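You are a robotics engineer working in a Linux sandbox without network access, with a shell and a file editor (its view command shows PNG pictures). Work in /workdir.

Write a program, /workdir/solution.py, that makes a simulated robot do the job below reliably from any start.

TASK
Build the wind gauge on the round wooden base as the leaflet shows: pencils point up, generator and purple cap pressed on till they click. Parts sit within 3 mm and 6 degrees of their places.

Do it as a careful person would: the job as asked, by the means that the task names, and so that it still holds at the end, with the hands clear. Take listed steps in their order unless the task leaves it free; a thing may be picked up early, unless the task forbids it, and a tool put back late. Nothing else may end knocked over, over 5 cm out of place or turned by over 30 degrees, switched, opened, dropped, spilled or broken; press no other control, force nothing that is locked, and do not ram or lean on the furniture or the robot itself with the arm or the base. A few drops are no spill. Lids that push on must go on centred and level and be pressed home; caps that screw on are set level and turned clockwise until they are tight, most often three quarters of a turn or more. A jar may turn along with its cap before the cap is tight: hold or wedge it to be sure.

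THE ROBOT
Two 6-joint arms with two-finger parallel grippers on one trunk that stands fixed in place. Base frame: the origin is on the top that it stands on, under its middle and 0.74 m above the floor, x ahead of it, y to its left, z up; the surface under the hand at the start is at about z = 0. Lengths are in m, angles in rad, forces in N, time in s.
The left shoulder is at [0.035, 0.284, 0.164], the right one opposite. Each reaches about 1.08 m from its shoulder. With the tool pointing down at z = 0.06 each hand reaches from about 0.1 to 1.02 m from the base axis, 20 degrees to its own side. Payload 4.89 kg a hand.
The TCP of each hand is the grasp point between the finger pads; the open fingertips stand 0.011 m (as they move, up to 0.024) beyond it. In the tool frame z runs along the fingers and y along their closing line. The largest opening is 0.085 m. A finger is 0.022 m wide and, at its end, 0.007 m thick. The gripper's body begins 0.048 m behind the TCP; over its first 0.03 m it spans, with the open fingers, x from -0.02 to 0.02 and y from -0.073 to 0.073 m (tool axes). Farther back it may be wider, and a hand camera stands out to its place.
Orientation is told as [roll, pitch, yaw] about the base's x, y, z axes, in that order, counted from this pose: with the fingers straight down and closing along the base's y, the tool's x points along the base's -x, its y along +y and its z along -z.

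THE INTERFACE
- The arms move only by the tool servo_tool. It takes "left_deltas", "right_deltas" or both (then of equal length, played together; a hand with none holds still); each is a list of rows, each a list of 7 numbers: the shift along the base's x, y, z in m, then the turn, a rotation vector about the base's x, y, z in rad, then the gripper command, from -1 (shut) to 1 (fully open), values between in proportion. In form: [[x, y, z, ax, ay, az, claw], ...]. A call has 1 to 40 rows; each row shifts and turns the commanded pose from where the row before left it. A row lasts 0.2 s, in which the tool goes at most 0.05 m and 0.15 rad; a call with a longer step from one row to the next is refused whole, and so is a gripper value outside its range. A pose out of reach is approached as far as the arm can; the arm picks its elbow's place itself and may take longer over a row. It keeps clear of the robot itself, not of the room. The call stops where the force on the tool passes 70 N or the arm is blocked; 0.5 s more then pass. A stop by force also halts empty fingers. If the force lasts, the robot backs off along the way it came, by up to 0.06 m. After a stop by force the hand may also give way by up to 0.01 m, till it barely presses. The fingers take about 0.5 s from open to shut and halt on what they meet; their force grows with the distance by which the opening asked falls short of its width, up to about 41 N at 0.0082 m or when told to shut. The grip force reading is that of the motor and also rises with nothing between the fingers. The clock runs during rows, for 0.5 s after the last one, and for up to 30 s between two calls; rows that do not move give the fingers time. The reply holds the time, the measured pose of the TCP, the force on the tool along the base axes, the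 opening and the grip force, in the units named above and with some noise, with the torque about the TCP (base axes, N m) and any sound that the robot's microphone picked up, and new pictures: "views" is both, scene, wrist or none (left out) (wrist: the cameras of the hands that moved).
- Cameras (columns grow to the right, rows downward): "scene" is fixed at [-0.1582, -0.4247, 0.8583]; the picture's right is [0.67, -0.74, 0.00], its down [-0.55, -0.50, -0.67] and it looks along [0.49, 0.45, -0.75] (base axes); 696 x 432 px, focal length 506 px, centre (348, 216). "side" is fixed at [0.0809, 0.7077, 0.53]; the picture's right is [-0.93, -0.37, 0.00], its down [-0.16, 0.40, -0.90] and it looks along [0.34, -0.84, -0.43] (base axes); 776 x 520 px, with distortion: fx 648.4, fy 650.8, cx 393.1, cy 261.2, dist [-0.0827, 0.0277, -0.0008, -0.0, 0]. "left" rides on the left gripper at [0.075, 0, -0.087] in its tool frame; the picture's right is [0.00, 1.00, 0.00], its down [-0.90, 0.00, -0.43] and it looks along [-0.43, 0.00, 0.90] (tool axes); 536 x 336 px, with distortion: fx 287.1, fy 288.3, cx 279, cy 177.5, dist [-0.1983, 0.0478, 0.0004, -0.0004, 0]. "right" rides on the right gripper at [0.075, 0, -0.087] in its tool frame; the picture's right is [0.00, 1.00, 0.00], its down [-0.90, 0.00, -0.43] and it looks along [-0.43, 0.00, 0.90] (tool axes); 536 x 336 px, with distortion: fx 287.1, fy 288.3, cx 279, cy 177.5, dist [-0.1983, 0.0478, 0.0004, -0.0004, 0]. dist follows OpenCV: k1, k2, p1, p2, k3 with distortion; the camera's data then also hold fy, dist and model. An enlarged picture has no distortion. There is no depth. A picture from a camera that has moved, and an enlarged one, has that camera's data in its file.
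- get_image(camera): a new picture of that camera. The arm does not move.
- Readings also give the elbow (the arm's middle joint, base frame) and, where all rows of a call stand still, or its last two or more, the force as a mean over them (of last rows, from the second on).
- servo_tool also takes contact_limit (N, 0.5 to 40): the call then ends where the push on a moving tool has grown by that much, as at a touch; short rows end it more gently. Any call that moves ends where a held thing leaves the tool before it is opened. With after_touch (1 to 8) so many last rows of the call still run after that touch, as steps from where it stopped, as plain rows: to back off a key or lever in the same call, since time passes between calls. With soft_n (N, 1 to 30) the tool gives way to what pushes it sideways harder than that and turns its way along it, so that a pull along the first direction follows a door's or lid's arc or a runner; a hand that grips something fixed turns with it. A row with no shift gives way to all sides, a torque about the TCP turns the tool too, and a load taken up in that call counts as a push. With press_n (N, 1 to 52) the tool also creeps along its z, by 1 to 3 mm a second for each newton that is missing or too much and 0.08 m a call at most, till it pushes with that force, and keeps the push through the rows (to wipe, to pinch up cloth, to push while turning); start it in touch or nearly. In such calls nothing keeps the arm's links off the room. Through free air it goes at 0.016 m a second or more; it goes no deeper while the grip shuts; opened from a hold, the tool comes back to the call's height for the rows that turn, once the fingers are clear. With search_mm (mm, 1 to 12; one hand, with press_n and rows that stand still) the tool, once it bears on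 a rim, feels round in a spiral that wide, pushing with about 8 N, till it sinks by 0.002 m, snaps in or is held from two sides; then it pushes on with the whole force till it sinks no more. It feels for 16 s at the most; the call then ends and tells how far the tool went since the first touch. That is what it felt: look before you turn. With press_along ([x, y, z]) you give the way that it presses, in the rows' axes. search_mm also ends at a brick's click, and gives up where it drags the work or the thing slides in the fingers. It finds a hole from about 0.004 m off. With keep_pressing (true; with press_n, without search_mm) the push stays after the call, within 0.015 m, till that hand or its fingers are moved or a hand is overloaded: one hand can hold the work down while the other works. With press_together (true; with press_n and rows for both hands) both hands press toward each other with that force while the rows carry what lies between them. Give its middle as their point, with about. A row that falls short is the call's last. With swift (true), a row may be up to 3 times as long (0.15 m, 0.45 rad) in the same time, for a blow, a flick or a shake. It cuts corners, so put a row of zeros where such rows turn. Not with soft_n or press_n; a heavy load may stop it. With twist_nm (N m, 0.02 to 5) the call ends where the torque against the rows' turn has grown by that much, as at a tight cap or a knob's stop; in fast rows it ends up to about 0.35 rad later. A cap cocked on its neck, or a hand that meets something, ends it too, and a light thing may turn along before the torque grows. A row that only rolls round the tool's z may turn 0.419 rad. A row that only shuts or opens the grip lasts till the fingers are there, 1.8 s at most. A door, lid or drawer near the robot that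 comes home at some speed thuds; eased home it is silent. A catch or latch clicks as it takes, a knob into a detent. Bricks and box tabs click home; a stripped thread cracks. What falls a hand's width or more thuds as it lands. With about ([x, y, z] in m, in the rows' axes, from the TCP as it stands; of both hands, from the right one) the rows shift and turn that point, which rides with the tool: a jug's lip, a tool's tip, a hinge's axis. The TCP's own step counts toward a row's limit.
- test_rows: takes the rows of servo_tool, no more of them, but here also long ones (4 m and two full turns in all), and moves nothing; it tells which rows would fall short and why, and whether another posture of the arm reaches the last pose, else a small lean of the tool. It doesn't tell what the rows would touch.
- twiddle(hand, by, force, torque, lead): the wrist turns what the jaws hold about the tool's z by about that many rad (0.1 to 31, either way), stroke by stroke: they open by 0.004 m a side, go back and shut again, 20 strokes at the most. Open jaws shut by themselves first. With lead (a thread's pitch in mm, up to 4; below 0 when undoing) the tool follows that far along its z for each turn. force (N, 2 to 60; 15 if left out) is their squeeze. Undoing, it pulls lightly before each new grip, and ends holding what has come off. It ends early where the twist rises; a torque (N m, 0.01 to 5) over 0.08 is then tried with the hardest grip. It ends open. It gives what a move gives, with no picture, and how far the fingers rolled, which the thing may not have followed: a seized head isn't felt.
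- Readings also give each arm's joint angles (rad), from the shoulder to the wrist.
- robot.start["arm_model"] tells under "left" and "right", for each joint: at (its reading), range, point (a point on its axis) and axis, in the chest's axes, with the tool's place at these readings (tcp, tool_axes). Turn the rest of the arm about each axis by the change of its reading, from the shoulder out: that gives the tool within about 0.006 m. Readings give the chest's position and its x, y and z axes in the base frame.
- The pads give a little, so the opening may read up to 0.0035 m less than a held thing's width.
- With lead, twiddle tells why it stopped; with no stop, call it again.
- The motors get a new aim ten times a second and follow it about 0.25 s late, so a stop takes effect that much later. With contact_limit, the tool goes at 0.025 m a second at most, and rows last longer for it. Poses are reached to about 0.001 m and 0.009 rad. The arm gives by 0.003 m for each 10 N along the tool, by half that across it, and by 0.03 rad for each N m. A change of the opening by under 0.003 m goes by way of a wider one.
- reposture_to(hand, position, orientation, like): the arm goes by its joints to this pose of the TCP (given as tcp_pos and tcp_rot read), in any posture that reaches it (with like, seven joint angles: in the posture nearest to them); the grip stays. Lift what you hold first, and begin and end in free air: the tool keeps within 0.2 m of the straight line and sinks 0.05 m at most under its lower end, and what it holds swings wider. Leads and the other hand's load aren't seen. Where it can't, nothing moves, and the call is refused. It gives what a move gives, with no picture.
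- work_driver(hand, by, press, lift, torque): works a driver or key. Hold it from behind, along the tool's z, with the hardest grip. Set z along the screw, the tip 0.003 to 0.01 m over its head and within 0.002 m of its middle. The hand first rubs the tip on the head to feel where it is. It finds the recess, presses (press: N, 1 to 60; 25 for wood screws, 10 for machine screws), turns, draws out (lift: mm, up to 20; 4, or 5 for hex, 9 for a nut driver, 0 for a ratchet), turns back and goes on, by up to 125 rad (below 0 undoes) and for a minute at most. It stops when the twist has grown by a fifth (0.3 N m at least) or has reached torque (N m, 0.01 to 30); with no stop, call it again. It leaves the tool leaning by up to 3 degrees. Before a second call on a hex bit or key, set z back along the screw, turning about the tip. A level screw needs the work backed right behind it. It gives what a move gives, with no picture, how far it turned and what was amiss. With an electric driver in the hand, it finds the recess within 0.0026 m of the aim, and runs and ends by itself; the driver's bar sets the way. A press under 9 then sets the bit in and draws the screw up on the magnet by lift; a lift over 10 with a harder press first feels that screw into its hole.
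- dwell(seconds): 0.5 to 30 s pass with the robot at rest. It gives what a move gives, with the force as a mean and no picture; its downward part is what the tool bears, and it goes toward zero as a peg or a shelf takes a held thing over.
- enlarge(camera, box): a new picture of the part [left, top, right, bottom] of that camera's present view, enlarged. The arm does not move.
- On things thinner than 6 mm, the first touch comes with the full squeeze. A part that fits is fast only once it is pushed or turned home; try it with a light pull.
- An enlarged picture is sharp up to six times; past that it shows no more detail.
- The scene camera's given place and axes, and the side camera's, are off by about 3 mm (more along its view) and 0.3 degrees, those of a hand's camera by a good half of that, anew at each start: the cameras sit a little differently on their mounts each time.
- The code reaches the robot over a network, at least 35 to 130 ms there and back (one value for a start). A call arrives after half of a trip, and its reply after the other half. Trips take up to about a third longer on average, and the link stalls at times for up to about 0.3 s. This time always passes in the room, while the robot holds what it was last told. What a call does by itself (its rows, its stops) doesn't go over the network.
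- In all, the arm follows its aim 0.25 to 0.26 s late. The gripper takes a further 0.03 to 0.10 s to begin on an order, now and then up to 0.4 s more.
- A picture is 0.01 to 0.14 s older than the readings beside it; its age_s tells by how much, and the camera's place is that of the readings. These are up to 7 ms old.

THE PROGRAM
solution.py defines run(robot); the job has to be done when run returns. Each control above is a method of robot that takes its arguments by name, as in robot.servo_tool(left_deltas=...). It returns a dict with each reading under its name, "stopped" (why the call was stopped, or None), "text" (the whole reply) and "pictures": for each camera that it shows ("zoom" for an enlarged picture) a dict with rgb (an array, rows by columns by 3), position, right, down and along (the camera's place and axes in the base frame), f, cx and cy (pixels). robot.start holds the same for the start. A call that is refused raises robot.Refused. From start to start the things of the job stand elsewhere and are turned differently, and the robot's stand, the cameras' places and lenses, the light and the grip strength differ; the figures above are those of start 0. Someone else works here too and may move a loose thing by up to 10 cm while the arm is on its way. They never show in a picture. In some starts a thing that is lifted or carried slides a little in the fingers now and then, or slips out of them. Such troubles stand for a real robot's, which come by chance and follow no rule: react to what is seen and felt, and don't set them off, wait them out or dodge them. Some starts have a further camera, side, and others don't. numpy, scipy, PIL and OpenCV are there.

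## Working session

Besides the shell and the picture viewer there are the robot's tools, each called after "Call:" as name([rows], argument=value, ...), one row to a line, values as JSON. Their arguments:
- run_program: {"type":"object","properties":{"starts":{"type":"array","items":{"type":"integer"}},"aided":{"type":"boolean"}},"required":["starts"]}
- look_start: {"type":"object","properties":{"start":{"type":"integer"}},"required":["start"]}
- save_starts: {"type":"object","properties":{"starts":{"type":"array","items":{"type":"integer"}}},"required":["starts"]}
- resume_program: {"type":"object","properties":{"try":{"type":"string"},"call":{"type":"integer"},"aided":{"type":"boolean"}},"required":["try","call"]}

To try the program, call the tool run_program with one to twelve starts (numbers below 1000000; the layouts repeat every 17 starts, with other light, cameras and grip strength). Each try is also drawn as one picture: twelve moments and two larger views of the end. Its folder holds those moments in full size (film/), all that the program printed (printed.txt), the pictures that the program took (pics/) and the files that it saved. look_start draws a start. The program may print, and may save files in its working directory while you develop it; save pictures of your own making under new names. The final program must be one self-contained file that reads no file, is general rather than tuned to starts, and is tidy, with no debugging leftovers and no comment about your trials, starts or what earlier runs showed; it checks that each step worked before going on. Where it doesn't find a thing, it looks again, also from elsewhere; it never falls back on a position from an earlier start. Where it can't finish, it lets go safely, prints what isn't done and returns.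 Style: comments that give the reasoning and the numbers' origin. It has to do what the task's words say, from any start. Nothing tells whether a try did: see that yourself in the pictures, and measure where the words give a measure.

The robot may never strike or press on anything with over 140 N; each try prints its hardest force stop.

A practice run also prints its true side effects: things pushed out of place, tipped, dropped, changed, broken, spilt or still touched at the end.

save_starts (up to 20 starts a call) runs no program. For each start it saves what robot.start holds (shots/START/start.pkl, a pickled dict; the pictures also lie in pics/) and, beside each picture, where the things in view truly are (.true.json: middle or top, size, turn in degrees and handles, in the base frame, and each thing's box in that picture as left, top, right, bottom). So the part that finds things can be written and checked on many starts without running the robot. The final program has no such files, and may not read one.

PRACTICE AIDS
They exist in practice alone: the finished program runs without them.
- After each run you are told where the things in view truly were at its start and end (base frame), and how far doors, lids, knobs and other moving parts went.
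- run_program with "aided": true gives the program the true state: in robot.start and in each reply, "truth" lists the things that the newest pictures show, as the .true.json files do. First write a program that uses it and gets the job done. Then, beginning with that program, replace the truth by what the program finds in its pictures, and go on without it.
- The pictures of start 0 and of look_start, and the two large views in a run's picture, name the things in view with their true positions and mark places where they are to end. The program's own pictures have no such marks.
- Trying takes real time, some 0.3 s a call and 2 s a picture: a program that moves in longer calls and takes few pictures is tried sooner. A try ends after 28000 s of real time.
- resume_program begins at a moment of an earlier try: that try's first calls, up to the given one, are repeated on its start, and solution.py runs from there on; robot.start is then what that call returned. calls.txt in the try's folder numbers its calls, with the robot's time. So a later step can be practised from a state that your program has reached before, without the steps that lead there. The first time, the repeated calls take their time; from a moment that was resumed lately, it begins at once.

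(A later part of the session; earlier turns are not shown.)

Call:
run_program(starts=[35,36,38,39,40,43,44,45,46,47,49,50], aided=true)

```text
start 35: the program ran to its end; ended at 2189 s after 971 calls; force stops 0; side effects: none; picture: runs/028_start35/film.png
truly, at the start (base frame, m): half pencil middle [0.27, 0.32, 0.056], turned -90.0 degrees; spacer sleeve middle [0.215, 0.077, 0.032], turned -85.0 degrees; half pencil middle [0.325, 0.32, 0.056], turned -70.0 degrees; spacer sleeve middle [0.229, 0.362, 0.032], turned 175.0 degrees; half pencil middle [0.38, 0.32, 0.056], turned -50.0 degrees; spacer sleeve middle [0.157, 0.315, 0.02], turned 13.0 degrees; tower deck middle [0.334, 0.463, 0.022], turned -90.0 degrees; rotor hub middle [0.164, 0.081, 0.009], turned -95.0 degrees; wind scoop middle [0.436, -0.01, 0.019], turned 151.0 degrees; wind scoop middle [0.447, 0.077, 0.02], turned 99.0 degrees; wind scoop middle [0.169, -0.069, 0.007], turned 75.0 degrees; wind scoop middle [0.351, -0.03, 0.023], turned -85.0 degrees; locking disc middle [0.228, -0.044, 0.016], turned 21.0 degrees; small generator middle [0.438, -0.072, 0.043], turned 69.0 degrees; spindle cap middle [0.173, 0.207, 0.008], turned 157.0 degrees; pink wiping cloth middle [0.276, 0.708, 0.026], its own corners [[0.311, 0.62, 0.014], [0.299, 0.691, 0.005], [0.241, 0.831, 0.046], [0.314, 0.649, 0.037]], 24% lying open
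truly, at the end (base frame, m): half pencil middle [0.318, 0.175, 0.068], turned -91.0 degrees; spacer sleeve middle [0.372, 0.205, 0.064], turned -101.0 degrees; half pencil middle [0.318, 0.237, 0.068], turned -64.0 degrees; spacer sleeve middle [0.319, 0.238, 0.064], turned 164.0 degrees; half pencil middle [0.372, 0.205, 0.068], turned -68.0 degrees; spacer sleeve middle [0.318, 0.175, 0.064], turned -73.0 degrees; tower deck middle [0.345, 0.205, 0.094], turned -91.0 degrees; rotor hub middle [0.336, 0.206, 0.128], turned -1.0 degrees; wind scoop middle [0.331, 0.162, 0.128], turned -91.0 degrees; wind scoop middle [0.38, 0.2, 0.127], turned -1.0 degrees; wind scoop middle [0.342, 0.249, 0.129], turned 89.0 degrees; wind scoop middle [0.51, 0.192, 0.009], turned 98.0 degrees; locking disc middle [0.228, -0.044, 0.016], turned 21.0 degrees; small generator middle [0.336, 0.206, 0.123], turned 87.0 degrees; spindle cap middle [0.173, 0.207, 0.008], turned 157.0 degrees; wind gauge leaflet middle [0.618, 0.196, 0.133], turned -91.0 degrees
scoop 3: scoop slipped out of right hand
scoop 3: scoop is not where it was seen
scoop 4: scoop had to be moved to get a grip on it
scoop 4: scoop had to be moved to get a grip on it
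scoop 4: scoop had to be moved to get a grip on it
scoop 4: scoop had to be moved to get a grip on it
scoop 4: scoop is not where it was seen
scoop 4: scoop had to be moved to get a grip on it
scoop 4: scoop is not where it was seen
scoop 4: scoop had to be moved to get a grip on it
scoop 4: scoop had to be moved to get a grip on it
scoop 4: scoop had to be moved to get a grip on it
scoop 4: scoop had to be moved to get a grip on it
scoop 4: scoop had to be moved to get a grip on it
scoop 4: scoop had to be moved to get a grip on it
scoop 4: scoop had to be moved to get a grip on it
scoop 4: scoop had to be moved to get a grip on it
scoop 4: scoop had to be moved to get a grip on it
scoop 4: scoop had to be moved to get a grip on it
scoop 4: scoop had to be moved to get a grip on it
scoop 4: scoop had to be moved to get a grip on it
scoop 4: scoop had to be moved to get a grip on it
scoop 4: scoop had to be moved to get a grip on it
scoop 4: scoop had to be moved to get a grip on it
scoop 4: scoop had to be moved to get a grip on it
scoop 4: scoop had to be moved to get a grip on it
scoop 4: scoop had to be moved to get a grip on it
done 12

start 36: the program ran to its end; ended at 1675 s after 838 calls; force stops 0; side effects: none; picture: runs/028_start36/film.png
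truly, at the start (base frame, m): half pencil middle [0.27, 0.27, 0.056], turned -90.0 degrees; spacer sleeve middle [0.422, 0.341, 0.032], turned -92.0 degrees; half pencil middle [0.325, 0.27, 0.056], turned -70.0 degrees; spacer sleeve middle [0.231, 0.137, 0.032], turned 128.0 degrees; half pencil middle [0.38, 0.27, 0.056], turned -50.0 degrees; spacer sleeve middle [0.295, 0.436, 0.032], turned -9.0 degrees; tower deck middle [0.154, 0.281, 0.014], turned 134.0 degrees; rotor hub middle [0.47, -0.117, 0.021], turned -157.0 degrees; wind scoop middle [0.412, 0.076, 0.019], turned 154.0 degrees; wind scoop middle [0.19, 0.038, 0.015], turned -9.0 degrees; wind scoop middle [0.181, -0.056, 0.011], turned 141.0 degrees; wind scoop middle [0.273, -0.054, 0.019], turned 141.0 degrees; locking disc middle [0.157, -0.187, 0.004], turned -139.0 degrees; small generator middle [0.174, 0.145, 0.031], turned -168.0 degrees; spindle cap middle [0.437, 0.016, 0.02], turned 145.0 degrees; wind gauge leaflet middle [0.602, 0.154, 0.133], turned -91.0 degrees
truly, at the end (base frame, m): half pencil middle [0.319, 0.125, 0.068], turned -81.0 degrees; spacer sleeve middle [0.319, 0.187, 0.064], turned -114.0 degrees; half pencil middle [0.32, 0.187, 0.068], turned -89.0 degrees; spacer sleeve middle [0.374, 0.155, 0.064], turned 121.0 degrees; half pencil middle [0.373, 0.156, 0.068], turned -46.0 degrees; spacer sleeve middle [0.319, 0.125, 0.064], turned -28.0 degrees; tower deck middle [0.333, 0.149, 0.094], turned 149.0 degrees; rotor hub middle [0.338, 0.157, 0.128], turned 175.0 degrees; wind scoop middle [0.33, 0.114, 0.128], turned -95.0 degrees; wind scoop middle [0.381, 0.149, 0.128], turned -5.0 degrees; wind scoop middle [0.295, 0.165, 0.128], turned 175.0 degrees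; wind scoop middle [0.346, 0.2, 0.128], turned 85.0 degrees; locking disc middle [0.338, 0.157, 0.141], turned -39.0 degrees; small generator middle [0.338, 0.157, 0.123], turned -109.0 degrees; spindle cap middle [0.338, 0.157, 0.153], turned 173.0 degrees; tower base middle [0.337, 0.155, 0.028], turned -90.0 degrees
pencil 3: pencil has been moved
sleeve 2: sleeve has been moved
done 15

start 38: the program ran to its end; ended at 1733 s after 833 calls; force stops 0; side effects: none; picture: runs/028_start38/film.png
truly, at the start (base frame, m): half pencil middle [0.27, 0.07, 0.056], turned -90.0 degrees; spacer sleeve middle [0.197, 0.115, 0.032], turned 10.0 degrees; half pencil middle [0.325, 0.07, 0.056], turned -70.0 degrees; spacer sleeve middle [0.439, -0.101, 0.032], turned -134.0 degrees; half pencil middle [0.38, 0.07, 0.056], turned -50.0 degrees; spacer sleeve middle [0.391, 0.307, 0.007], turned -178.0 degrees; tower deck middle [0.16, 0.014, 0.015], turned 24.0 degrees; rotor hub middle [0.185, -0.198, 0.016], turned -162.0 degrees; wind scoop middle [0.156, -0.112, 0.007], turned 30.0 degrees; wind scoop middle [0.452, 0.101, 0.019], turned 117.0 degrees; wind scoop middle [0.402, -0.213, 0.019], turned -174.0 degrees; wind scoop middle [0.17, -0.266, 0.007], turned -97.0 degrees; locking disc middle [0.295, -0.138, 0.016], turned -83.0 degrees; small generator middle [0.46, -0.3, 0.043], turned 56.0 degrees; spindle cap middle [0.235, -0.296, 0.02], turned -119.0 degrees; wind gauge leaflet middle [0.599, -0.041, 0.133], turned -94.0 degrees
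truly, at the end (base frame, m): half pencil middle [0.319, -0.076, 0.068], turned -121.0 degrees; spacer sleeve middle [0.318, -0.013, 0.064], turned -11.0 degrees; half pencil middle [0.319, -0.013, 0.068], turned -70.0 degrees; spacer sleeve middle [0.373, -0.045, 0.064], turned -145.0 degrees; half pencil middle [0.373, -0.045, 0.068], turned -64.0 degrees; spacer sleeve middle [0.319, -0.077, 0.064], turned -38.0 degrees; tower deck middle [0.346, -0.045, 0.094], turned -90.0 degrees; rotor hub middle [0.337, -0.045, 0.128], turned 2.0 degrees; wind scoop middle [0.334, -0.088, 0.128], turned -88.0 degrees; wind scoop middle [0.34, -0.001, 0.128], turned 92.0 degrees; wind scoop middle [0.381, -0.048, 0.128], turned 2.0 degrees; wind scoop middle [0.293, -0.041, 0.128], turned -178.0 degrees; locking disc middle [0.337, -0.045, 0.141], turned 133.0 degrees; small generator middle [0.337, -0.045, 0.123], turned 92.0 degrees; spindle cap middle [0.337, -0.045, 0.153], turned -92.0 degrees; tower base middle [0.336, -0.045, 0.028], turned -90.0 degrees
sleeve 3: fingers met something on way to sleeve
scoop 1: Found zero norm quaternions in `quat`.
done 15

start 39: the program ran to its end; ended at 1754 s after 826 calls; force stops 0; side effects: none; picture: runs/028_start39/film.png
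truly, at the start (base frame, m): half pencil middle [0.27, 0.32, 0.056], turned -90.0 degrees; spacer sleeve middle [0.393, 0.486, 0.032], turned 80.0 degrees; half pencil middle [0.325, 0.32, 0.056], turned -70.0 degrees; spacer sleeve middle [0.302, 0.349, 0.032], turned -48.0 degrees; half pencil middle [0.38, 0.32, 0.056], turned -50.0 degrees; spacer sleeve middle [0.458, 0.122, 0.032], turned -33.0 degrees; tower deck middle [0.334, 0.463, 0.022], turned -90.0 degrees; rotor hub middle [0.303, 0.088, 0.021], turned -59.0 degrees; wind scoop middle [0.385, 0.094, 0.02], turned -106.0 degrees; wind scoop middle [0.413, 0.024, 0.019], turned 179.0 degrees; wind scoop middle [0.193, 0.279, 0.015], turned 62.0 degrees; wind scoop middle [0.355, -0.042, 0.022], turned -173.0 degrees; locking disc middle [0.159, 0.023, 0.004], turned -129.0 degrees; small generator middle [0.211, -0.036, 0.043], turned -179.0 degrees; spindle cap middle [0.419, -0.089, 0.02], turned 159.0 degrees; tower base middle [0.335, 0.205, 0.028], turned -90.0 degrees
truly, at the end (base frame, m): half pencil middle [0.319, 0.175, 0.068], turned -95.0 degrees; spacer sleeve middle [0.319, 0.175, 0.064], turned 33.0 degrees; half pencil middle [0.318, 0.237, 0.068], turned -91.0 degrees; spacer sleeve middle [0.318, 0.237, 0.064], turned -64.0 degrees; half pencil middle [0.372, 0.206, 0.068], turned -60.0 degrees; spacer sleeve middle [0.372, 0.207, 0.064], turned -1.0 degrees; tower deck middle [0.345, 0.206, 0.094], turned -90.0 degrees; rotor hub middle [0.336, 0.206, 0.128], turned -1.0 degrees; wind scoop middle [0.331, 0.163, 0.128], turned -91.0 degrees; wind scoop middle [0.342, 0.25, 0.128], turned 89.0 degrees; wind scoop middle [0.38, 0.201, 0.128], turned -1.0 degrees; wind scoop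 middle [0.293, 0.212, 0.128], turned 179.0 degrees; locking disc middle [0.336, 0.206, 0.141], turned 147.0 degrees; small generator middle [0.336, 0.206, 0.123], turned -136.0 degrees; spindle cap middle [0.336, 0.206, 0.153], turned -174.0 degrees; tower base middle [0.336, 0.206, 0.028], turned -90.0 degrees
scoop 2: scoop slipped out of left hand
scoop 4: scoop had to be moved to get a grip on it
scoop 4: scoop had to be moved to get a grip on it
scoop 4: scoop is not where it was seen
done 15

start 40: the program ran to its end; ended at 1648 s after 795 calls; force stops 0; side effects: none; picture: runs/028_start40/film.png
truly, at the start (base frame, m): half pencil middle [0.27, 0.27, 0.056], turned -90.0 degrees; spacer sleeve middle [0.459, 0.197, 0.032], turned 14.0 degrees; half pencil middle [0.325, 0.27, 0.056], turned -70.0 degrees; spacer sleeve middle [0.219, 0.321, 0.032], turned -117.0 degrees; half pencil middle [0.38, 0.27, 0.056], turned -50.0 degrees; spacer sleeve middle [0.174, 0.303, 0.02], turned -66.0 degrees; tower deck middle [0.334, 0.413, 0.022], turned -90.0 degrees; rotor hub middle [0.239, 0.121, 0.021], turned 77.0 degrees; wind scoop middle [0.438, 0.054, 0.019], turned 129.0 degrees; wind scoop middle [0.332, 0.028, 0.022], turned 165.0 degrees; wind scoop middle [0.284, -0.078, 0.019], turned 139.0 degrees; wind scoop middle [0.474, -0.114, 0.012], turned -37.0 degrees; locking disc middle [0.186, 0.031, 0.012], turned 26.0 degrees; small generator middle [0.233, 0.188, 0.043], turned -48.0 degrees; spindle cap middle [0.177, -0.02, 0.008], turned 14.0 degrees; wind gauge leaflet middle [0.609, 0.182, 0.133], turned -94.0 degrees
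truly, at the end (base frame, m): half pencil middle [0.317, 0.125, 0.068], turned -95.0 degrees; spacer sleeve middle [0.372, 0.156, 0.064], turned 10.0 degrees; half pencil middle [0.318, 0.187, 0.068], turned -71.0 degrees; spacer sleeve middle [0.318, 0.187, 0.064], turned -123.0 degrees; half pencil middle [0.371, 0.156, 0.068], turned -62.0 degrees; spacer sleeve middle [0.317, 0.125, 0.064], turned -142.0 degrees; tower deck middle [0.344, 0.156, 0.094], turned -91.0 degrees; rotor hub middle [0.335, 0.156, 0.128], turned 87.0 degrees; wind scoop middle [0.328, 0.112, 0.128], turned -93.0 degrees; wind scoop middle [0.292, 0.163, 0.128], turned 177.0 degrees; wind scoop middle [0.379, 0.149, 0.128], turned -3.0 degrees; wind scoop middle [0.342, 0.199, 0.128], turned 87.0 degrees; locking disc middle [0.335, 0.156, 0.141], turned -159.0 degrees; small generator middle [0.335, 0.156, 0.123], turned -47.0 degrees; spindle cap middle [0.335, 0.156, 0.153], turned -99.0 degrees; tower base middle [0.335, 0.156, 0.028], turned -90.0 degrees
scoop 4: scoop had to be moved to get a grip on it
done 15

start 43: the program ran to its end; ended at 1791 s after 844 calls; force stops 0; side effects: none; picture: runs/028_start43/film.png
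truly, at the start (base frame, m): half pencil middle [0.27, 0.32, 0.056], turned -90.0 degrees; spacer sleeve middle [0.348, 0.357, 0.032], turned 72.0 degrees; half pencil middle [0.325, 0.32, 0.056], turned -70.0 degrees; spacer sleeve middle [0.28, 0.289, 0.032], turned 150.0 degrees; half pencil middle [0.38, 0.32, 0.056], turned -50.0 degrees; spacer sleeve middle [0.429, 0.246, 0.032], turned -40.0 degrees; tower deck middle [0.2, 0.313, 0.022], turned -5.0 degrees; rotor hub middle [0.232, 0.176, 0.021], turned -178.0 degrees; wind scoop middle [0.428, 0.068, 0.019], turned -83.0 degrees; wind scoop middle [0.174, 0.05, 0.011], turned -168.0 degrees; wind scoop middle [0.182, 0.142, 0.007], turned 97.0 degrees; wind scoop middle [0.448, -0.032, 0.019], turned 105.0 degrees; locking disc middle [0.299, -0.019, 0.016], turned -113.0 degrees; small generator middle [0.444, 0.191, 0.043], turned -26.0 degrees; spindle cap middle [0.237, 0.094, 0.02], turned -27.0 degrees; safety goggles middle [0.61, 0.825, 0.037], turned -70.0 degrees
truly, at the end (base frame, m): half pencil middle [0.318, 0.175, 0.068], turned -86.0 degrees; spacer sleeve middle [0.319, 0.174, 0.064], turned 81.0 degrees; half pencil middle [0.317, 0.237, 0.068], turned -75.0 degrees; spacer sleeve middle [0.317, 0.237, 0.064], turned 135.0 degrees; half pencil middle [0.372, 0.206, 0.068], turned 164.0 degrees; spacer sleeve middle [0.372, 0.206, 0.064], turned -52.0 degrees; tower deck middle [0.344, 0.207, 0.094], turned -89.0 degrees; rotor hub middle [0.335, 0.207, 0.128], turned 179.0 degrees; wind scoop middle [0.33, 0.163, 0.128], turned -91.0 degrees; wind scoop middle [0.341, 0.25, 0.128], turned 89.0 degrees; wind scoop middle [0.379, 0.202, 0.128], turned -1.0 degrees; wind scoop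 middle [0.292, 0.212, 0.128], turned 179.0 degrees; locking disc middle [0.335, 0.207, 0.141], turned 48.0 degrees; small generator middle [0.335, 0.207, 0.123], turned -11.0 degrees; spindle cap middle [0.335, 0.207, 0.153], turned -25.0 degrees; tower base middle [0.336, 0.206, 0.028], turned -90.0 degrees
pencil 1: pencil slipped out of right hand
pencil 1: fingers met something on way to pencil
hub: hub has been moved
hub: hub is not where it was seen
done 15

start 44: the program ran to its end; ended at 2017 s after 884 calls; force stops 0; side effects: none; picture: runs/028_start44/film.png
truly, at the start (base frame, m): half pencil middle [0.27, 0.32, 0.056], turned -90.0 degrees; spacer sleeve middle [0.187, 0.373, 0.02], turned -122.0 degrees; half pencil middle [0.325, 0.32, 0.056], turned -70.0 degrees; spacer sleeve middle [0.164, 0.291, 0.007], turned -88.0 degrees; half pencil middle [0.38, 0.32, 0.056], turned -50.0 degrees; spacer sleeve middle [0.217, 0.226, 0.032], turned -159.0 degrees; tower deck middle [0.334, 0.463, 0.022], turned -90.0 degrees; rotor hub middle [0.272, -0.04, 0.021], turned 104.0 degrees; wind scoop middle [0.368, -0.006, 0.019], turned -14.0 degrees; wind scoop middle [0.152, -0.108, 0.011], turned -144.0 degrees; wind scoop middle [0.134, 0.011, 0.007], turned -106.0 degrees; wind scoop middle [0.231, 0.156, 0.019], turned 57.0 degrees; locking disc middle [0.44, 0.064, 0.016], turned -164.0 degrees; small generator middle [0.16, 0.11, 0.031], turned -159.0 degrees; spindle cap middle [0.313, 0.05, 0.02], turned 161.0 degrees; wind gauge leaflet middle [0.604, 0.14, 0.133], turned -95.0 degrees
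truly, at the end (base frame, m): half pencil middle [0.318, 0.175, 0.068], turned -92.0 degrees; spacer sleeve middle [0.318, 0.175, 0.064], turned 166.0 degrees; half pencil middle [0.317, 0.238, 0.068], turned -92.0 degrees; spacer sleeve middle [0.316, 0.238, 0.064], turned -52.0 degrees; half pencil middle [0.371, 0.207, 0.068], turned -53.0 degrees; spacer sleeve middle [0.371, 0.207, 0.064], turned 180.0 degrees; tower deck middle [0.345, 0.208, 0.094], turned -89.0 degrees; rotor hub middle [0.336, 0.208, 0.128], turned -179.0 degrees; wind scoop middle [0.332, 0.164, 0.128], turned -89.0 degrees; wind scoop middle [0.292, 0.212, 0.128], turned -179.0 degrees; wind scoop middle [0.339, 0.251, 0.128], turned 91.0 degrees; wind scoop middle [0.379, 0.204, 0.128], turned 1.0 degrees; locking disc middle [0.336, 0.208, 0.141], turned -55.0 degrees; small generator middle [0.336, 0.208, 0.123], turned -156.0 degrees; spindle cap middle [0.336, 0.208, 0.153], turned -123.0 degrees; tower base middle [0.335, 0.206, 0.028], turned -89.0 degrees
scoop 4: there is no clear way for left hand
scoop 4: there is no clear way for left hand
scoop 4: scoop had to be moved to get a grip on it
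scoop 4: scoop has been moved
scoop 4: scoop is not where it was seen
scoop 4: scoop is not where it was seen
scoop 4: scoop is not where it was seen
scoop 4: scoop is not where it was seen
done 15

start 45: the program ran to its end; ended at 1534 s after 748 calls; force stops 0; side effects: none; picture: runs/028_start45/film.png
truly, at the start (base frame, m): half pencil middle [0.22, 0.32, 0.056], turned -90.0 degrees; spacer sleeve middle [0.284, 0.367, 0.032], turned -78.0 degrees; half pencil middle [0.275, 0.32, 0.056], turned -70.0 degrees; spacer sleeve middle [0.348, 0.37, 0.032], turned 70.0 degrees; half pencil middle [0.33, 0.32, 0.056], turned -50.0 degrees; spacer sleeve middle [0.215, 0.116, 0.032], turned 165.0 degrees; tower deck middle [0.284, 0.463, 0.022], turned -90.0 degrees; rotor hub middle [0.158, 0.33, 0.021], turned -82.0 degrees; wind scoop middle [0.165, 0.07, 0.019], turned 88.0 degrees; wind scoop middle [0.121, -0.002, 0.011], turned 180.0 degrees; wind scoop middle [0.365, -0.005, 0.019], turned 62.0 degrees; wind scoop middle [0.223, 0.009, 0.019], turned 7.0 degrees; locking disc middle [0.162, -0.08, 0.016], turned 102.0 degrees; small generator middle [0.171, 0.22, 0.043], turned 52.0 degrees; spindle cap middle [0.237, -0.038, 0.02], turned 80.0 degrees; calculator middle [0.57, -0.425, 0.01], turned -102.0 degrees
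truly, at the end (base frame, m): half pencil middle [0.268, 0.174, 0.068], turned -142.0 degrees; spacer sleeve middle [0.268, 0.236, 0.064], turned -119.0 degrees; half pencil middle [0.268, 0.236, 0.068], turned -72.0 degrees; spacer sleeve middle [0.268, 0.174, 0.064], turned 130.0 degrees; half pencil middle [0.322, 0.206, 0.068], turned -45.0 degrees; spacer sleeve middle [0.323, 0.206, 0.064], turned 162.0 degrees; tower deck middle [0.296, 0.205, 0.094], turned -89.0 degrees; rotor hub middle [0.287, 0.204, 0.128], turned -89.0 degrees; wind scoop middle [0.283, 0.161, 0.128], turned -89.0 degrees; wind scoop middle [0.243, 0.208, 0.128], turned -179.0 degrees; wind scoop middle [0.291, 0.248, 0.128], turned 91.0 degrees; wind scoop middle [0.33, 0.2, 0.128], turned 1.0 degrees; locking disc middle [0.287, 0.204, 0.141], turned 150.0 degrees; small generator middle [0.287, 0.204, 0.123], turned 45.0 degrees; spindle cap middle [0.287, 0.204, 0.153], turned 87.0 degrees; wind gauge leaflet middle [0.547, 0.14, 0.133], turned -92.0 degrees
done 15

start 46: the program ran to its end; ended at 1570 s after 767 calls; force stops 0; side effects: none; picture: runs/028_start46/film.png
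truly, at the start (base frame, m): half pencil middle [0.27, 0.07, 0.056], turned -90.0 degrees; spacer sleeve middle [0.206, 0.008, 0.032], turned -7.0 degrees; half pencil middle [0.325, 0.07, 0.056], turned -70.0 degrees; spacer sleeve middle [0.418, 0.017, 0.032], turned 162.0 degrees; half pencil middle [0.38, 0.07, 0.056], turned -50.0 degrees; spacer sleeve middle [0.22, -0.124, 0.032], turned 69.0 degrees; tower deck middle [0.334, 0.213, 0.022], turned -90.0 degrees; rotor hub middle [0.228, -0.244, 0.021], turned 170.0 degrees; wind scoop middle [0.19, -0.289, 0.011], turned 139.0 degrees; wind scoop middle [0.405, -0.168, 0.019], turned -121.0 degrees; wind scoop middle [0.295, -0.166, 0.019], turned 19.0 degrees; wind scoop middle [0.145, -0.198, 0.007], turned -113.0 degrees; locking disc middle [0.22, -0.038, 0.016], turned 54.0 degrees; small generator middle [0.157, -0.15, 0.031], turned 87.0 degrees; spindle cap middle [0.46, -0.14, 0.02], turned 147.0 degrees; wind gauge leaflet middle [0.608, 0.029, 0.133], turned -94.0 degrees
truly, at the end (base frame, m): half pencil middle [0.317, -0.077, 0.068], turned -118.0 degrees; spacer sleeve middle [0.317, -0.014, 0.064], turned -20.0 degrees; half pencil middle [0.317, -0.014, 0.068], turned -69.0 degrees; spacer sleeve middle [0.371, -0.046, 0.064], turned 145.0 degrees; half pencil middle [0.371, -0.046, 0.068], turned -63.0 degrees; spacer sleeve middle [0.317, -0.077, 0.064], turned 75.0 degrees; tower deck middle [0.344, -0.046, 0.094], turned -90.0 degrees; rotor hub middle [0.335, -0.046, 0.128], turned -89.0 degrees; wind scoop middle [0.33, -0.09, 0.128], turned -89.0 degrees; wind scoop middle [0.339, -0.002, 0.128], turned 91.0 degrees; wind scoop middle [0.378, -0.05, 0.128], turned 1.0 degrees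; wind scoop middle [0.291, -0.042, 0.128], turned -179.0 degrees; locking disc middle [0.335, -0.046, 0.141], turned -63.0 degrees; small generator middle [0.335, -0.046, 0.123], turned 108.0 degrees; spindle cap middle [0.335, -0.046, 0.153], turned 127.0 degrees; tower base middle [0.335, -0.045, 0.028], turned -90.0 degrees
done 15

start 47: the program ran to its end; ended at 3962 s after 1997 calls; force stops 1, the hardest at 72 N; side effects: gauge leg is still touched; picture: runs/028_start47/film.png
truly, at the start (base frame, m): half pencil middle [0.27, 0.27, 0.056], turned -90.0 degrees; spacer sleeve middle [0.369, 0.312, 0.032], turned -52.0 degrees; half pencil middle [0.325, 0.27, 0.056], turned -70.0 degrees; spacer sleeve middle [0.21, 0.319, 0.032], turned -89.0 degrees; half pencil middle [0.38, 0.27, 0.056], turned -50.0 degrees; spacer sleeve middle [0.429, 0.348, 0.032], turned -173.0 degrees; tower deck middle [0.334, 0.413, 0.022], turned -90.0 degrees; rotor hub middle [0.275, 0.034, 0.021], turned -75.0 degrees; wind scoop middle [0.413, 0.276, 0.019], turned -90.0 degrees; wind scoop middle [0.173, 0.111, 0.007], turned -99.0 degrees; wind scoop middle [0.239, -0.223, 0.009], turned 71.0 degrees; wind scoop middle [0.422, -0.022, 0.019], turned -110.0 degrees; locking disc middle [0.186, 0.008, 0.011], turned -111.0 degrees; small generator middle [0.441, -0.117, 0.043], turned 136.0 degrees; spindle cap middle [0.428, 0.111, 0.02], turned 62.0 degrees; wind gauge leaflet middle [0.599, 0.134, 0.133], turned -95.0 degrees
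truly, at the end (base frame, m): half pencil middle [0.373, 0.129, 0.016], turned 97.0 degrees; spacer sleeve middle [0.378, 0.307, 0.032], turned -50.0 degrees; half pencil middle [0.153, 0.037, 0.176], turned 137.0 degrees; spacer sleeve middle [0.218, 0.308, 0.032], turned -87.0 degrees; half pencil middle [0.233, 0.063, 0.07], turned -17.0 degrees; spacer sleeve middle [0.436, 0.345, 0.032], turned -170.0 degrees; tower deck middle [0.339, 0.407, 0.022], turned -88.0 degrees; rotor hub middle [0.347, -0.05, 0.021], turned -27.0 degrees; wind scoop middle [0.423, 0.273, 0.019], turned -88.0 degrees; wind scoop middle [0.165, 0.116, 0.008], turned -112.0 degrees; wind scoop middle [0.239, -0.223, 0.009], turned 71.0 degrees; wind scoop middle [0.443, -0.024, 0.019], turned -108.0 degrees; locking disc middle [0.178, 0.009, 0.004], turned -112.0 degrees; small generator middle [0.466, -0.118, 0.043], turned 138.0 degrees; spindle cap middle [0.444, 0.109, 0.02], turned 65.0 degrees; tower base middle [0.206, 0.043, 0.027], turned -56.0 degrees
pencil 2: pencil does not show in its place
pencil 2: pencil is not where it was seen
pencil 2: pencil does not go in
pencil 2: pencil is not where it was seen
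pencil 2: pencil does not go in
pencil 2: pencil does not go in
pencil 2: pencil does not go in
pencil 2: pencil is not where it was seen
pencil 2: fingers met something on way to pencil
pencil 2: pencil has been moved
pencil 2: fingers met something on way to pencil
pencil 2: there is no clear way for left hand
pencil 2: there is no clear way for left hand
pencil 2: fingers met something on way to pencil
pencil 2: fingers did not close on pencil as planned
pencil 2: fingers did not close on pencil as planned
pencil 3: pencil is not where it was seen
pencil 3: pencil is not where it was seen
pencil 3: pencil is not where it was seen
pencil 3: pencil is not where it was seen
pencil 3: pencil is not where it was seen
pencil 3: pencil is not where it was seen
pencil 3: pencil does not go in
pencil 3: pencil is not where it was seen
pencil 3: fingers met something on way to pencil
pencil 3: fingers met something on way to pencil
pencil 3: fingers met something on way to pencil
pencil 3: pencil does not go in
pencil 3: pencil has been moved
pencil 3: pencil is not where it was seen
pencil 3: pencil is not where it was seen
pencil 3: fingers met something on way to pencil
pencil 3: fingers met something on way to pencil
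pencil 3: pencil has been moved
pencil 3: fingers met something on way to pencil
pencil 3: pencil does not show in its place
pencil 3: pencil has been moved
pencil 3: pencil is not where it was seen
pencil 3: pencil is not where it was seen
pencil 3: pencil has been moved
pencil 3: pencil had to be moved to get a grip on it
done 2

start 49: the program ran to its end; ended at 1598 s after 808 calls; force stops 0; side effects: none; picture: runs/028_start49/film.png
truly, at the start (base frame, m): half pencil middle [0.27, 0.07, 0.056], turned -90.0 degrees; spacer sleeve middle [0.424, 0.131, 0.032], turned -138.0 degrees; half pencil middle [0.325, 0.07, 0.056], turned -70.0 degrees; spacer sleeve middle [0.227, 0.09, 0.032], turned 81.0 degrees; half pencil middle [0.38, 0.07, 0.056], turned -50.0 degrees; spacer sleeve middle [0.428, -0.111, 0.032], turned -13.0 degrees; tower deck middle [0.334, 0.213, 0.022], turned -90.0 degrees; rotor hub middle [0.185, -0.377, 0.017], turned -17.0 degrees; wind scoop middle [0.401, -0.196, 0.019], turned -22.0 degrees; wind scoop middle [0.183, -0.234, 0.008], turned -93.0 degrees; wind scoop middle [0.273, -0.274, 0.019], turned -101.0 degrees; wind scoop middle [0.506, -0.331, 0.007], turned 60.0 degrees; locking disc middle [0.21, -0.072, 0.016], turned -63.0 degrees; small generator middle [0.439, 0.078, 0.043], turned -44.0 degrees; spindle cap middle [0.416, -0.233, 0.02], turned -19.0 degrees; wind gauge leaflet middle [0.614, -0.051, 0.133], turned -87.0 degrees
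truly, at the end (base frame, m): half pencil middle [0.318, -0.075, 0.068], turned -121.0 degrees; spacer sleeve middle [0.317, -0.076, 0.064], turned -142.0 degrees; half pencil middle [0.318, -0.013, 0.068], turned -69.0 degrees; spacer sleeve middle [0.318, -0.013, 0.064], turned 67.0 degrees; half pencil middle [0.372, -0.044, 0.068], turned -65.0 degrees; spacer sleeve middle [0.372, -0.044, 0.064], turned -16.0 degrees; tower deck middle [0.345, -0.043, 0.094], turned -89.0 degrees; rotor hub middle [0.336, -0.043, 0.128], turned 92.0 degrees; wind scoop middle [0.332, -0.087, 0.128], turned -88.0 degrees; wind scoop middle [0.339, 0.001, 0.128], turned 92.0 degrees; wind scoop middle [0.379, -0.046, 0.128], turned 2.0 degrees; wind scoop middle [0.292, -0.04, 0.128], turned -178.0 degrees; locking disc middle [0.336, -0.043, 0.141], turned -95.0 degrees; small generator middle [0.336, -0.043, 0.123], turned -45.0 degrees; spindle cap middle [0.336, -0.043, 0.153], turned 15.0 degrees; wind gauge leaflet middle [0.614, -0.051, 0.133], turned -87.0 degrees
scoop 2: scoop slipped out of left hand
done 15

start 50: the program ran to its end; ended at 1567 s after 764 calls; force stops 0; side effects: none; picture: runs/028_start50/film.png
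truly, at the start (base frame, m): half pencil middle [0.27, 0.17, 0.056], turned -90.0 degrees; spacer sleeve middle [0.293, 0.141, 0.032], turned 21.0 degrees; half pencil middle [0.325, 0.17, 0.056], turned -70.0 degrees; spacer sleeve middle [0.24, 0.001, 0.032], turned 137.0 degrees; half pencil middle [0.38, 0.17, 0.056], turned -50.0 degrees; spacer sleeve middle [0.434, -0.111, 0.032], turned 101.0 degrees; tower deck middle [0.187, 0.219, 0.02], turned -178.0 degrees; rotor hub middle [0.179, -0.001, 0.015], turned 6.0 degrees; wind scoop middle [0.407, -0.069, 0.019], turned -29.0 degrees; wind scoop middle [0.281, -0.138, 0.019], turned -36.0 degrees; wind scoop middle [0.44, -0.193, 0.019], turned 95.0 degrees; wind scoop middle [0.173, -0.082, 0.007], turned 62.0 degrees; locking disc middle [0.231, -0.182, 0.016], turned -135.0 degrees; small generator middle [0.14, -0.13, 0.012], turned 93.0 degrees; spindle cap middle [0.302, -0.233, 0.02], turned 160.0 degrees; wind gauge leaflet middle [0.617, 0.006, 0.133], turned -91.0 degrees
truly, at the end (base frame, m): half pencil middle [0.319, 0.023, 0.068], turned -103.0 degrees; spacer sleeve middle [0.373, 0.055, 0.064], turned -9.0 degrees; half pencil middle [0.319, 0.085, 0.068], turned -74.0 degrees; spacer sleeve middle [0.319, 0.085, 0.064], turned 139.0 degrees; half pencil middle [0.373, 0.055, 0.068], turned -43.0 degrees; spacer sleeve middle [0.319, 0.023, 0.064], turned 102.0 degrees; tower deck middle [0.333, 0.046, 0.094], turned 150.0 degrees; rotor hub middle [0.338, 0.053, 0.128], turned -90.0 degrees; wind scoop middle [0.333, 0.01, 0.128], turned -90.0 degrees; wind scoop middle [0.381, 0.049, 0.128], turned 0.0 degrees; wind scoop middle [0.294, 0.058, 0.128], turned -180.0 degrees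; wind scoop middle [0.343, 0.097, 0.128], turned 90.0 degrees; locking disc middle [0.338, 0.053, 0.141], turned -96.0 degrees; small generator middle [0.338, 0.053, 0.123], turned 72.0 degrees; spindle cap middle [0.338, 0.053, 0.153], turned 173.0 degrees; wind gauge leaflet middle [0.617, 0.006, 0.133], turned -91.0 degrees
pencil 2: pencil has been moved
done 15
```

```bash
cd /workdir; grep -n "SETBACK\|^=====" runs/028_start47/log.txt | head -8; a=$(grep -n "===== pencil 2" runs/028_start47/log.txt | cut -d: -f1); sed -n "$a,$((a+95))p" runs/028_start47/log.txt | grep -v TEXT | cut -c1-230
```

```text
113:===== pencil 1 call 103 pics 52 real 633 in calls 233
162:===== pencil 2 call 146 pics 64 real 756 in calls 334
222:  SETBACK the pencil does not show in its place
230:  SETBACK the pencil is not where it was seen
311:  SETBACK the pencil does not go in
327:  SETBACK the pencil is not where it was seen
429:  SETBACK the pencil does not go in
513:  SETBACK the pencil does not go in
===== pencil 2 call 146 pics 64 real 756 in calls 334
 > scan
 > scan
 > inspect
   #147 t354.1 l 16r d[-28.4   48.48  -9.13] c0.04 {} -> [362.4 319.5 116.7] F[0.0, 0.11, 0.0] op44.6 
   rec149_90_yellow at[325.06 272.    55.18] tilt1 ev70 like[0.85] err2.2 t0.6
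   #151 t363.1 l 29r d[53.43  6.75 15.16] c0.04 {} -> [415.3 326.1 130.5] F[0.15, -0.06, -0.21] op44.6 
   rec153_91_yellow at[325.08 269.99  55.55] tilt0 ev126 like[0.79 0.83] err0.5 t2.8
   rec155_92_green at[369.12 311.94  32.15] tilt1 ev148 like[0.94 0.7 ] err0.2 t2.9
 plan 0.6 0.5s
     right w7 lean0 az-120 tip[ 0.  0. 46.] gap4 so0.04 c0.2+0.2
     right w7 lean0 az-120 tip[ 0.  0. 46.] gap4 so0.04 c0.2+0.2
 > pick
   #156 t371.5 l 10r d[128.02  84.5   71.49] c0.04 {} -> [543.2 410.8 203.1] F[0.16, 0.06, 0.42] op44.6 
   #157 t374.3 r 11r d[-44.55 115.06 -32.09] c0.04 {} -> [326.1 270.1 122.4] F[-0.4, 0.8, 0.03] op44.0 
   fit159_93_pencil moved[-0.06 -0.01  0.41 -0.04  0.06  0.  ] at[325.05 269.99  11.96] tilt0.0 sc[0.86 0.8  0.83]
 > close_on
   #160 t377.8 r 5r d[ -1.1    0.01 -10.08] c-0.64 {'soft_n': 30, 'contact_limit': 5} -> [324.9 269.3 112.1] F[-1.2, 0.1, 0.8] op14.9 
   #161 t380.2 r 9r d[  0.19   0.71 -29.68] c-0.64 {'soft_n': 30, 'contact_limit': 5} -> [324.7 270.   82.7] F[-0.2, 0.6, -0.4] op14.9 
   #162 t381.6 r 3r d[0. 0. 0.] c-1.00 {} -> [324.7 270.   82.8] F[-0.01, -0.09, -0.03] op8.1 
   #163 t383.0 r 4r d[ 0.  0. 12.] c-1.00 {'soft_n': 30, 'contact_limit': 5} -> [324.7 269.9  94.8] F[-0.1, -0.5, -0.5] op8.1 
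   #164 t385.2 r 8r d[ 0.  0. 65.] c-1.00 {'soft_n': 30} -> [324.7 269.9 159.3] F[-0.2, 0.3, 0.3] op8.1 
 > bring
   #165 t387.9 r 10r d[ -7.58 -83.41 -30.69] c-1.00 {} -> [317.4 185.9 129.8] F[-0.03, -0.27, 0.09] op8.1 
   #166 t388.9 r 2r d[-0.28  0.59 -1.19] c-1.00 {'soft_n': 30, 'contact_limit': 5} -> [316.8 186.7 128.4] F[0.9, 0.1, 0.4] op8.1 
 > take_aim
   #169 t394.3 l 16r d[-179.08 -126.2   -77.71] c0.04 {} -> [365.  285.3 125.1] F[-0.08, 0.02, -0.14] op44.6 
   fit172_94_pencil moved[ 0.12 -0.14  0.95  0.54 -0.41 -0.  ] at[316.99 186.72  58.51] tilt0.7 sc[0.86 0.82]
   fit172_95_base moved[-0.14 -0.1  -0.04 -0.08 -0.06 -0.11] at[335.43 155.55  11.73] tilt0.2 sc[0.82 0.73]
 > insert
   #173 t399.7 r 4r d[  0.54   0.68 -10.85] c-1.00 {'soft_n': 30, 'contact_limit': 5} -> [317.2 187.5 117.6] F[-0.5, 0.5, -0.2] op8.1 
   #174 t400.7 r 2r d[ 0.14 -0.12 -0.  ] c-1.00 {'press_n': 1} -> [317.2 187.2 116.6] F[-0.4, 0.8, -0.4] op8.1 
   #175 t401.7 r 2r d[0.15 0.18 0.01] c-1.00 {'press_n': 1} -> [318.  188.  115.6] F[-0.4, -0.2, -0.1] op8.1 
   #176 t402.7 r 2r d[-0.65 -0.62  0.  ] c-1.00 {'press_n': 1} -> [317.2 187.  115.5] F[-0.3, 0.2, 0.6] op8.1 
   #177 t404.5 r 6r d[0. 0. 0.] c-1.00 {'press_n': 4} -> [317.  187.6 108.4] F[-0.38, 0.59, 0.64] op1.9 
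   #178 t406.3 r 6r d[0. 0. 0.] c-1.00 {'press_n': 4} -> [316.7 187.4 106. ] F[-0.84, 2.23, 2.18] op1.9 
   #179 t408.1 r 6r d[0. 0. 0.] c-1.00 {'press_n': 4} -> [317.3 187.5 105.1] F[-1.18, 2.49, 3.26] op1.9 
   #180 t409.9 r 6r d[0. 0. 0.] c-1.00 {'press_n': 4} -> [316.8 187.6 104.4] F[0.11, 2.45, 3.4] op1.9 
   #181 t411.7 r 6r d[0. 0. 0.] c-1.00 {'press_n': 4} -> [317.3 187.4 103.5] F[-1.52, 2.21, 3.75] op1.9 
   #182 t413.5 r 6r d[0. 0. 0.] c-1.00 {'press_n': 4} -> [316.8 187.3 103. ] F[-0.38, 2.34, 3.57] op1.9 
   #183 t415.3 r 6r d[0. 0. 0.] c-1.00 {'press_n': 4} -> [317.  187.6 102.3] F[-0.22, 1.72, 3.67] op1.9 
   #184 t417.1 r 6r d[0. 0. 0.] c-1.00 {'press_n': 4} -> [317.3 187.6 101.4] F[-0.86, 1.45, 3.7] op1.9 
   #185 t418.9 r 6r d[0. 0. 0.] c-1.00 {'press_n': 4} -> [317.2 187.4 100.7] F[-0.58, 1.99, 3.43] op1.9 
   #186 t420.6 r 6r d[0. 0. 0.] c-1.00 {'press_n': 4} -> [317.4 187.5 100.3] F[-0.48, 1.94, 3.39] op1.9 
   #187 t422.4 r 6r d[0. 0. 0.] c-1.00 {'press_n': 4} -> [317.1 187.6  99.6] F[-0.44, 1.54, 3.31] op1.9 
   #188 t424.2 r 6r d[0. 0. 0.] c-1.00 {'press_n': 4} -> [317.1 187.4  98.9] F[-1.01, 1.73, 3.91] op1.9 
   #189 t426.0 r 6r d[0. 0. 0.] c-1.00 {'press_n': 4} -> [317.  187.6  98.2] F[-0.76, 0.99, 3.5] op2.7 
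   #190 t427.8 r 6r d[0. 0. 0.] c-1.00 {'press_n': 4} -> [317.3 187.7  97.6] F[-1.29, 0.93, 3.73] op2.7 
   #191 t429.6 r 6r d[0. 0. 0.] c-1.00 {'press_n': 4} -> [317.2 187.6  97.1] F[-0.55, 0.96, 3.69] op2.7 
   #192 t431.4 r 6r d[0. 0. 0.] c-1.00 {'press_n': 4} -> [317.  187.2  96.6] F[-0.53, 0.74, 3.65] op2.7 
   #193 t433.2 r 6r d[0. 0. 0.] c-1.00 {'press_n': 4} -> [317.2 187.1  96.1] F[-0.06, 0.9, 4.07] op2.7 
   #194 t435.0 r 6r d[0. 0. 0.] c-1.00 {'press_n': 4} -> [317.4 187.4  95.7] F[-0.63, 0.75, 4.15] op2.7 
   #195 t436.8 r 6r d[0. 0. 0.] c-1.00 {'press_n': 4} -> [317.  187.6  95.5] F[0.16, 1.01, 3.79] op2.7 
   fit199_96_pencil moved[-0.14 -0.05  0.04  0.07 -0.08 -0.  ] at[316.52 187.09  25.35] tilt0.2 sc[0.47 0.22]
 > let_go
   #200 t441.4 r 3r d[0. 0. 0.] c-0.64 {} -> [317.1 187.6  93.9] F[-0.51, 1.32, 0.5] op15.2 
   #201 t443.4 r 7r d[-0.05  0.51 60.  ] c-0.64 {'soft_n': 30} -> [317.2 187.7 154.1] F[0.1, 0.3, 0.2] op15.0 
 > check
   fit204_97_base moved[ 0.53 -1.21 -0.12 -0.16 -0.04 -0.28] at[335.96 154.33  11.61] tilt0.3 sc[0.35 0.39]
   fit204_98_pencil moved[-2.07  4.97  4.34  3.   -2.58 -0.  ] at[314.58 192.11  29.65] tilt4.1 sc[0.29 0.31]
  SETBACK the pencil does not show in its place
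 > scan
 > scan
 > scan
 > inspect
   #205 t448.2 r 6r d[-74.77 -23.98  47.39] c0.04 {} -> [241.6 163.3 203. ] F[-0.21, -0.11, 0.01] op43.9 
   #206 t452.1 l 16r d[-13.35 -45.72   9.51] c0.04 {} -> [352.1 238.6 134.7] F[0.29, 0.35, 0.03] op44.6 
   rec208_99_yellow at[347.48  67.63  34.27] tilt73 ev14 like[0.54] err87.6 t0.6
  SETBACK the pencil is not where it was seen
 > scan
   #209 t456.2 r 8r d[  71.07 -150.98   45.4 ] c0.04 {} -> [312.9  13.3 246.4] F[0.26, -0.61, -0.3] op43.9 
   rec212_100_yellow at[424.5  155.25  45.95] tilt119 ev20 like[0.65] err57.9 t0.6
 > scan
 > scan
 > inspect
   #213 t461.2 l 8r d[-35.21  58.08  -9.45] c0.04 {} -> [317.6 296.9 125.3] F[-0.22, 0.27, 0.38] op44.6 
   rec215_101_yellow at[266.86 263.07  53.8 ] tilt3 ev76 like[0.93] err7.9 t1.0
   #217 t472.2 l 38r d[  3.22 -10.35  -6.32] c0.04 {} -> [319.7 286.9 118.8] F[-0.17, -0.08, 0.18] op44.6 
   rec219_102_yellow at[271.11 270.42  55.3 ] tilt0 ev116 like[0.77 0.77] err0.9 t3.8
   rec221_103_white at[329.82 220.67  38.5 ] tilt92 ev-49 like[0.38 0.08] err101.8 t2.3
   rec221_104_metal at[304.26 243.94  33.51] tilt118 ev-28 like[0.32 0.09] err386.1 t1.3
   rec221_105_black at[331.84 214.83  26.03] tilt94 ev-26 like[0.14 0.01] err253.5 t0.4
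 plan 0.8 0.8s
     left w7 lean0 az150 tip[ 0.  0. 46.] gap4 so0.04 c0.4+0.2
     left w7 lean0 az165 tip[ 0.  0. 46.] gap4 so0.04 c0.2+0.2
 > pick
   #222 t488.8 l 30r d[-48.63 -16.5    2.87] c0.04 {} -> [270.3 270.3 121.1] F[0.13, 0.21, -0.59] op44.6 
   fit224_106_pencil moved[-0.06  0.02  0.02 -0.02  0.07  0.  ] at[271.08 270.45  11.32] tilt0.0 sc[0.77 0.8  0.82]
 > close_on
   #225 t492.4 l 4r d[ 0.84  0.15 -9.41] c-0.64 {'soft_n': 30, 'contact_limit': 5} -> [271.6 270.7 112.4] F[-0.1, -0.1, -0.4] op15.7 
   #226 t494.8 l 9r d[ -0.48  -0.25 -30.61] c-0.64 {'soft_n': 30, 'contact_limit': 5} -> [270.2 271.3  81.9] F[0.7, 0.8, 0.3] op15.7 
   #227 t495.8 l 2r d[ 0.92 -0.85 -0.  ] c-0.64 {'press_n': 1} -> [271.  270.6  82. ] F[-0.3, 0.3, 0.5] op15.7 
   #228 t497.2 l 3r d[0. 0. 0.] c-1.00 {} -> [271.5 270.1  82.2] F[-0.47, 0.43, 0.11] op8.0 
   #229 t498.9 l 4r d[ 0.  0. 12.] c-1.00 {'soft_n': 30, 'contact_limit': 5} -> [271.2 270.2  94.4] F[0.4, -0.1, -0.3] op8.0 
   #230 t500.5 l 5r d[ 0.  0. 35.] c-1.00 {'soft_n': 30} -> [271.1 270.2 129.4] F[-0.2, 0.7, -0.6] op8.0 
 > bring
```

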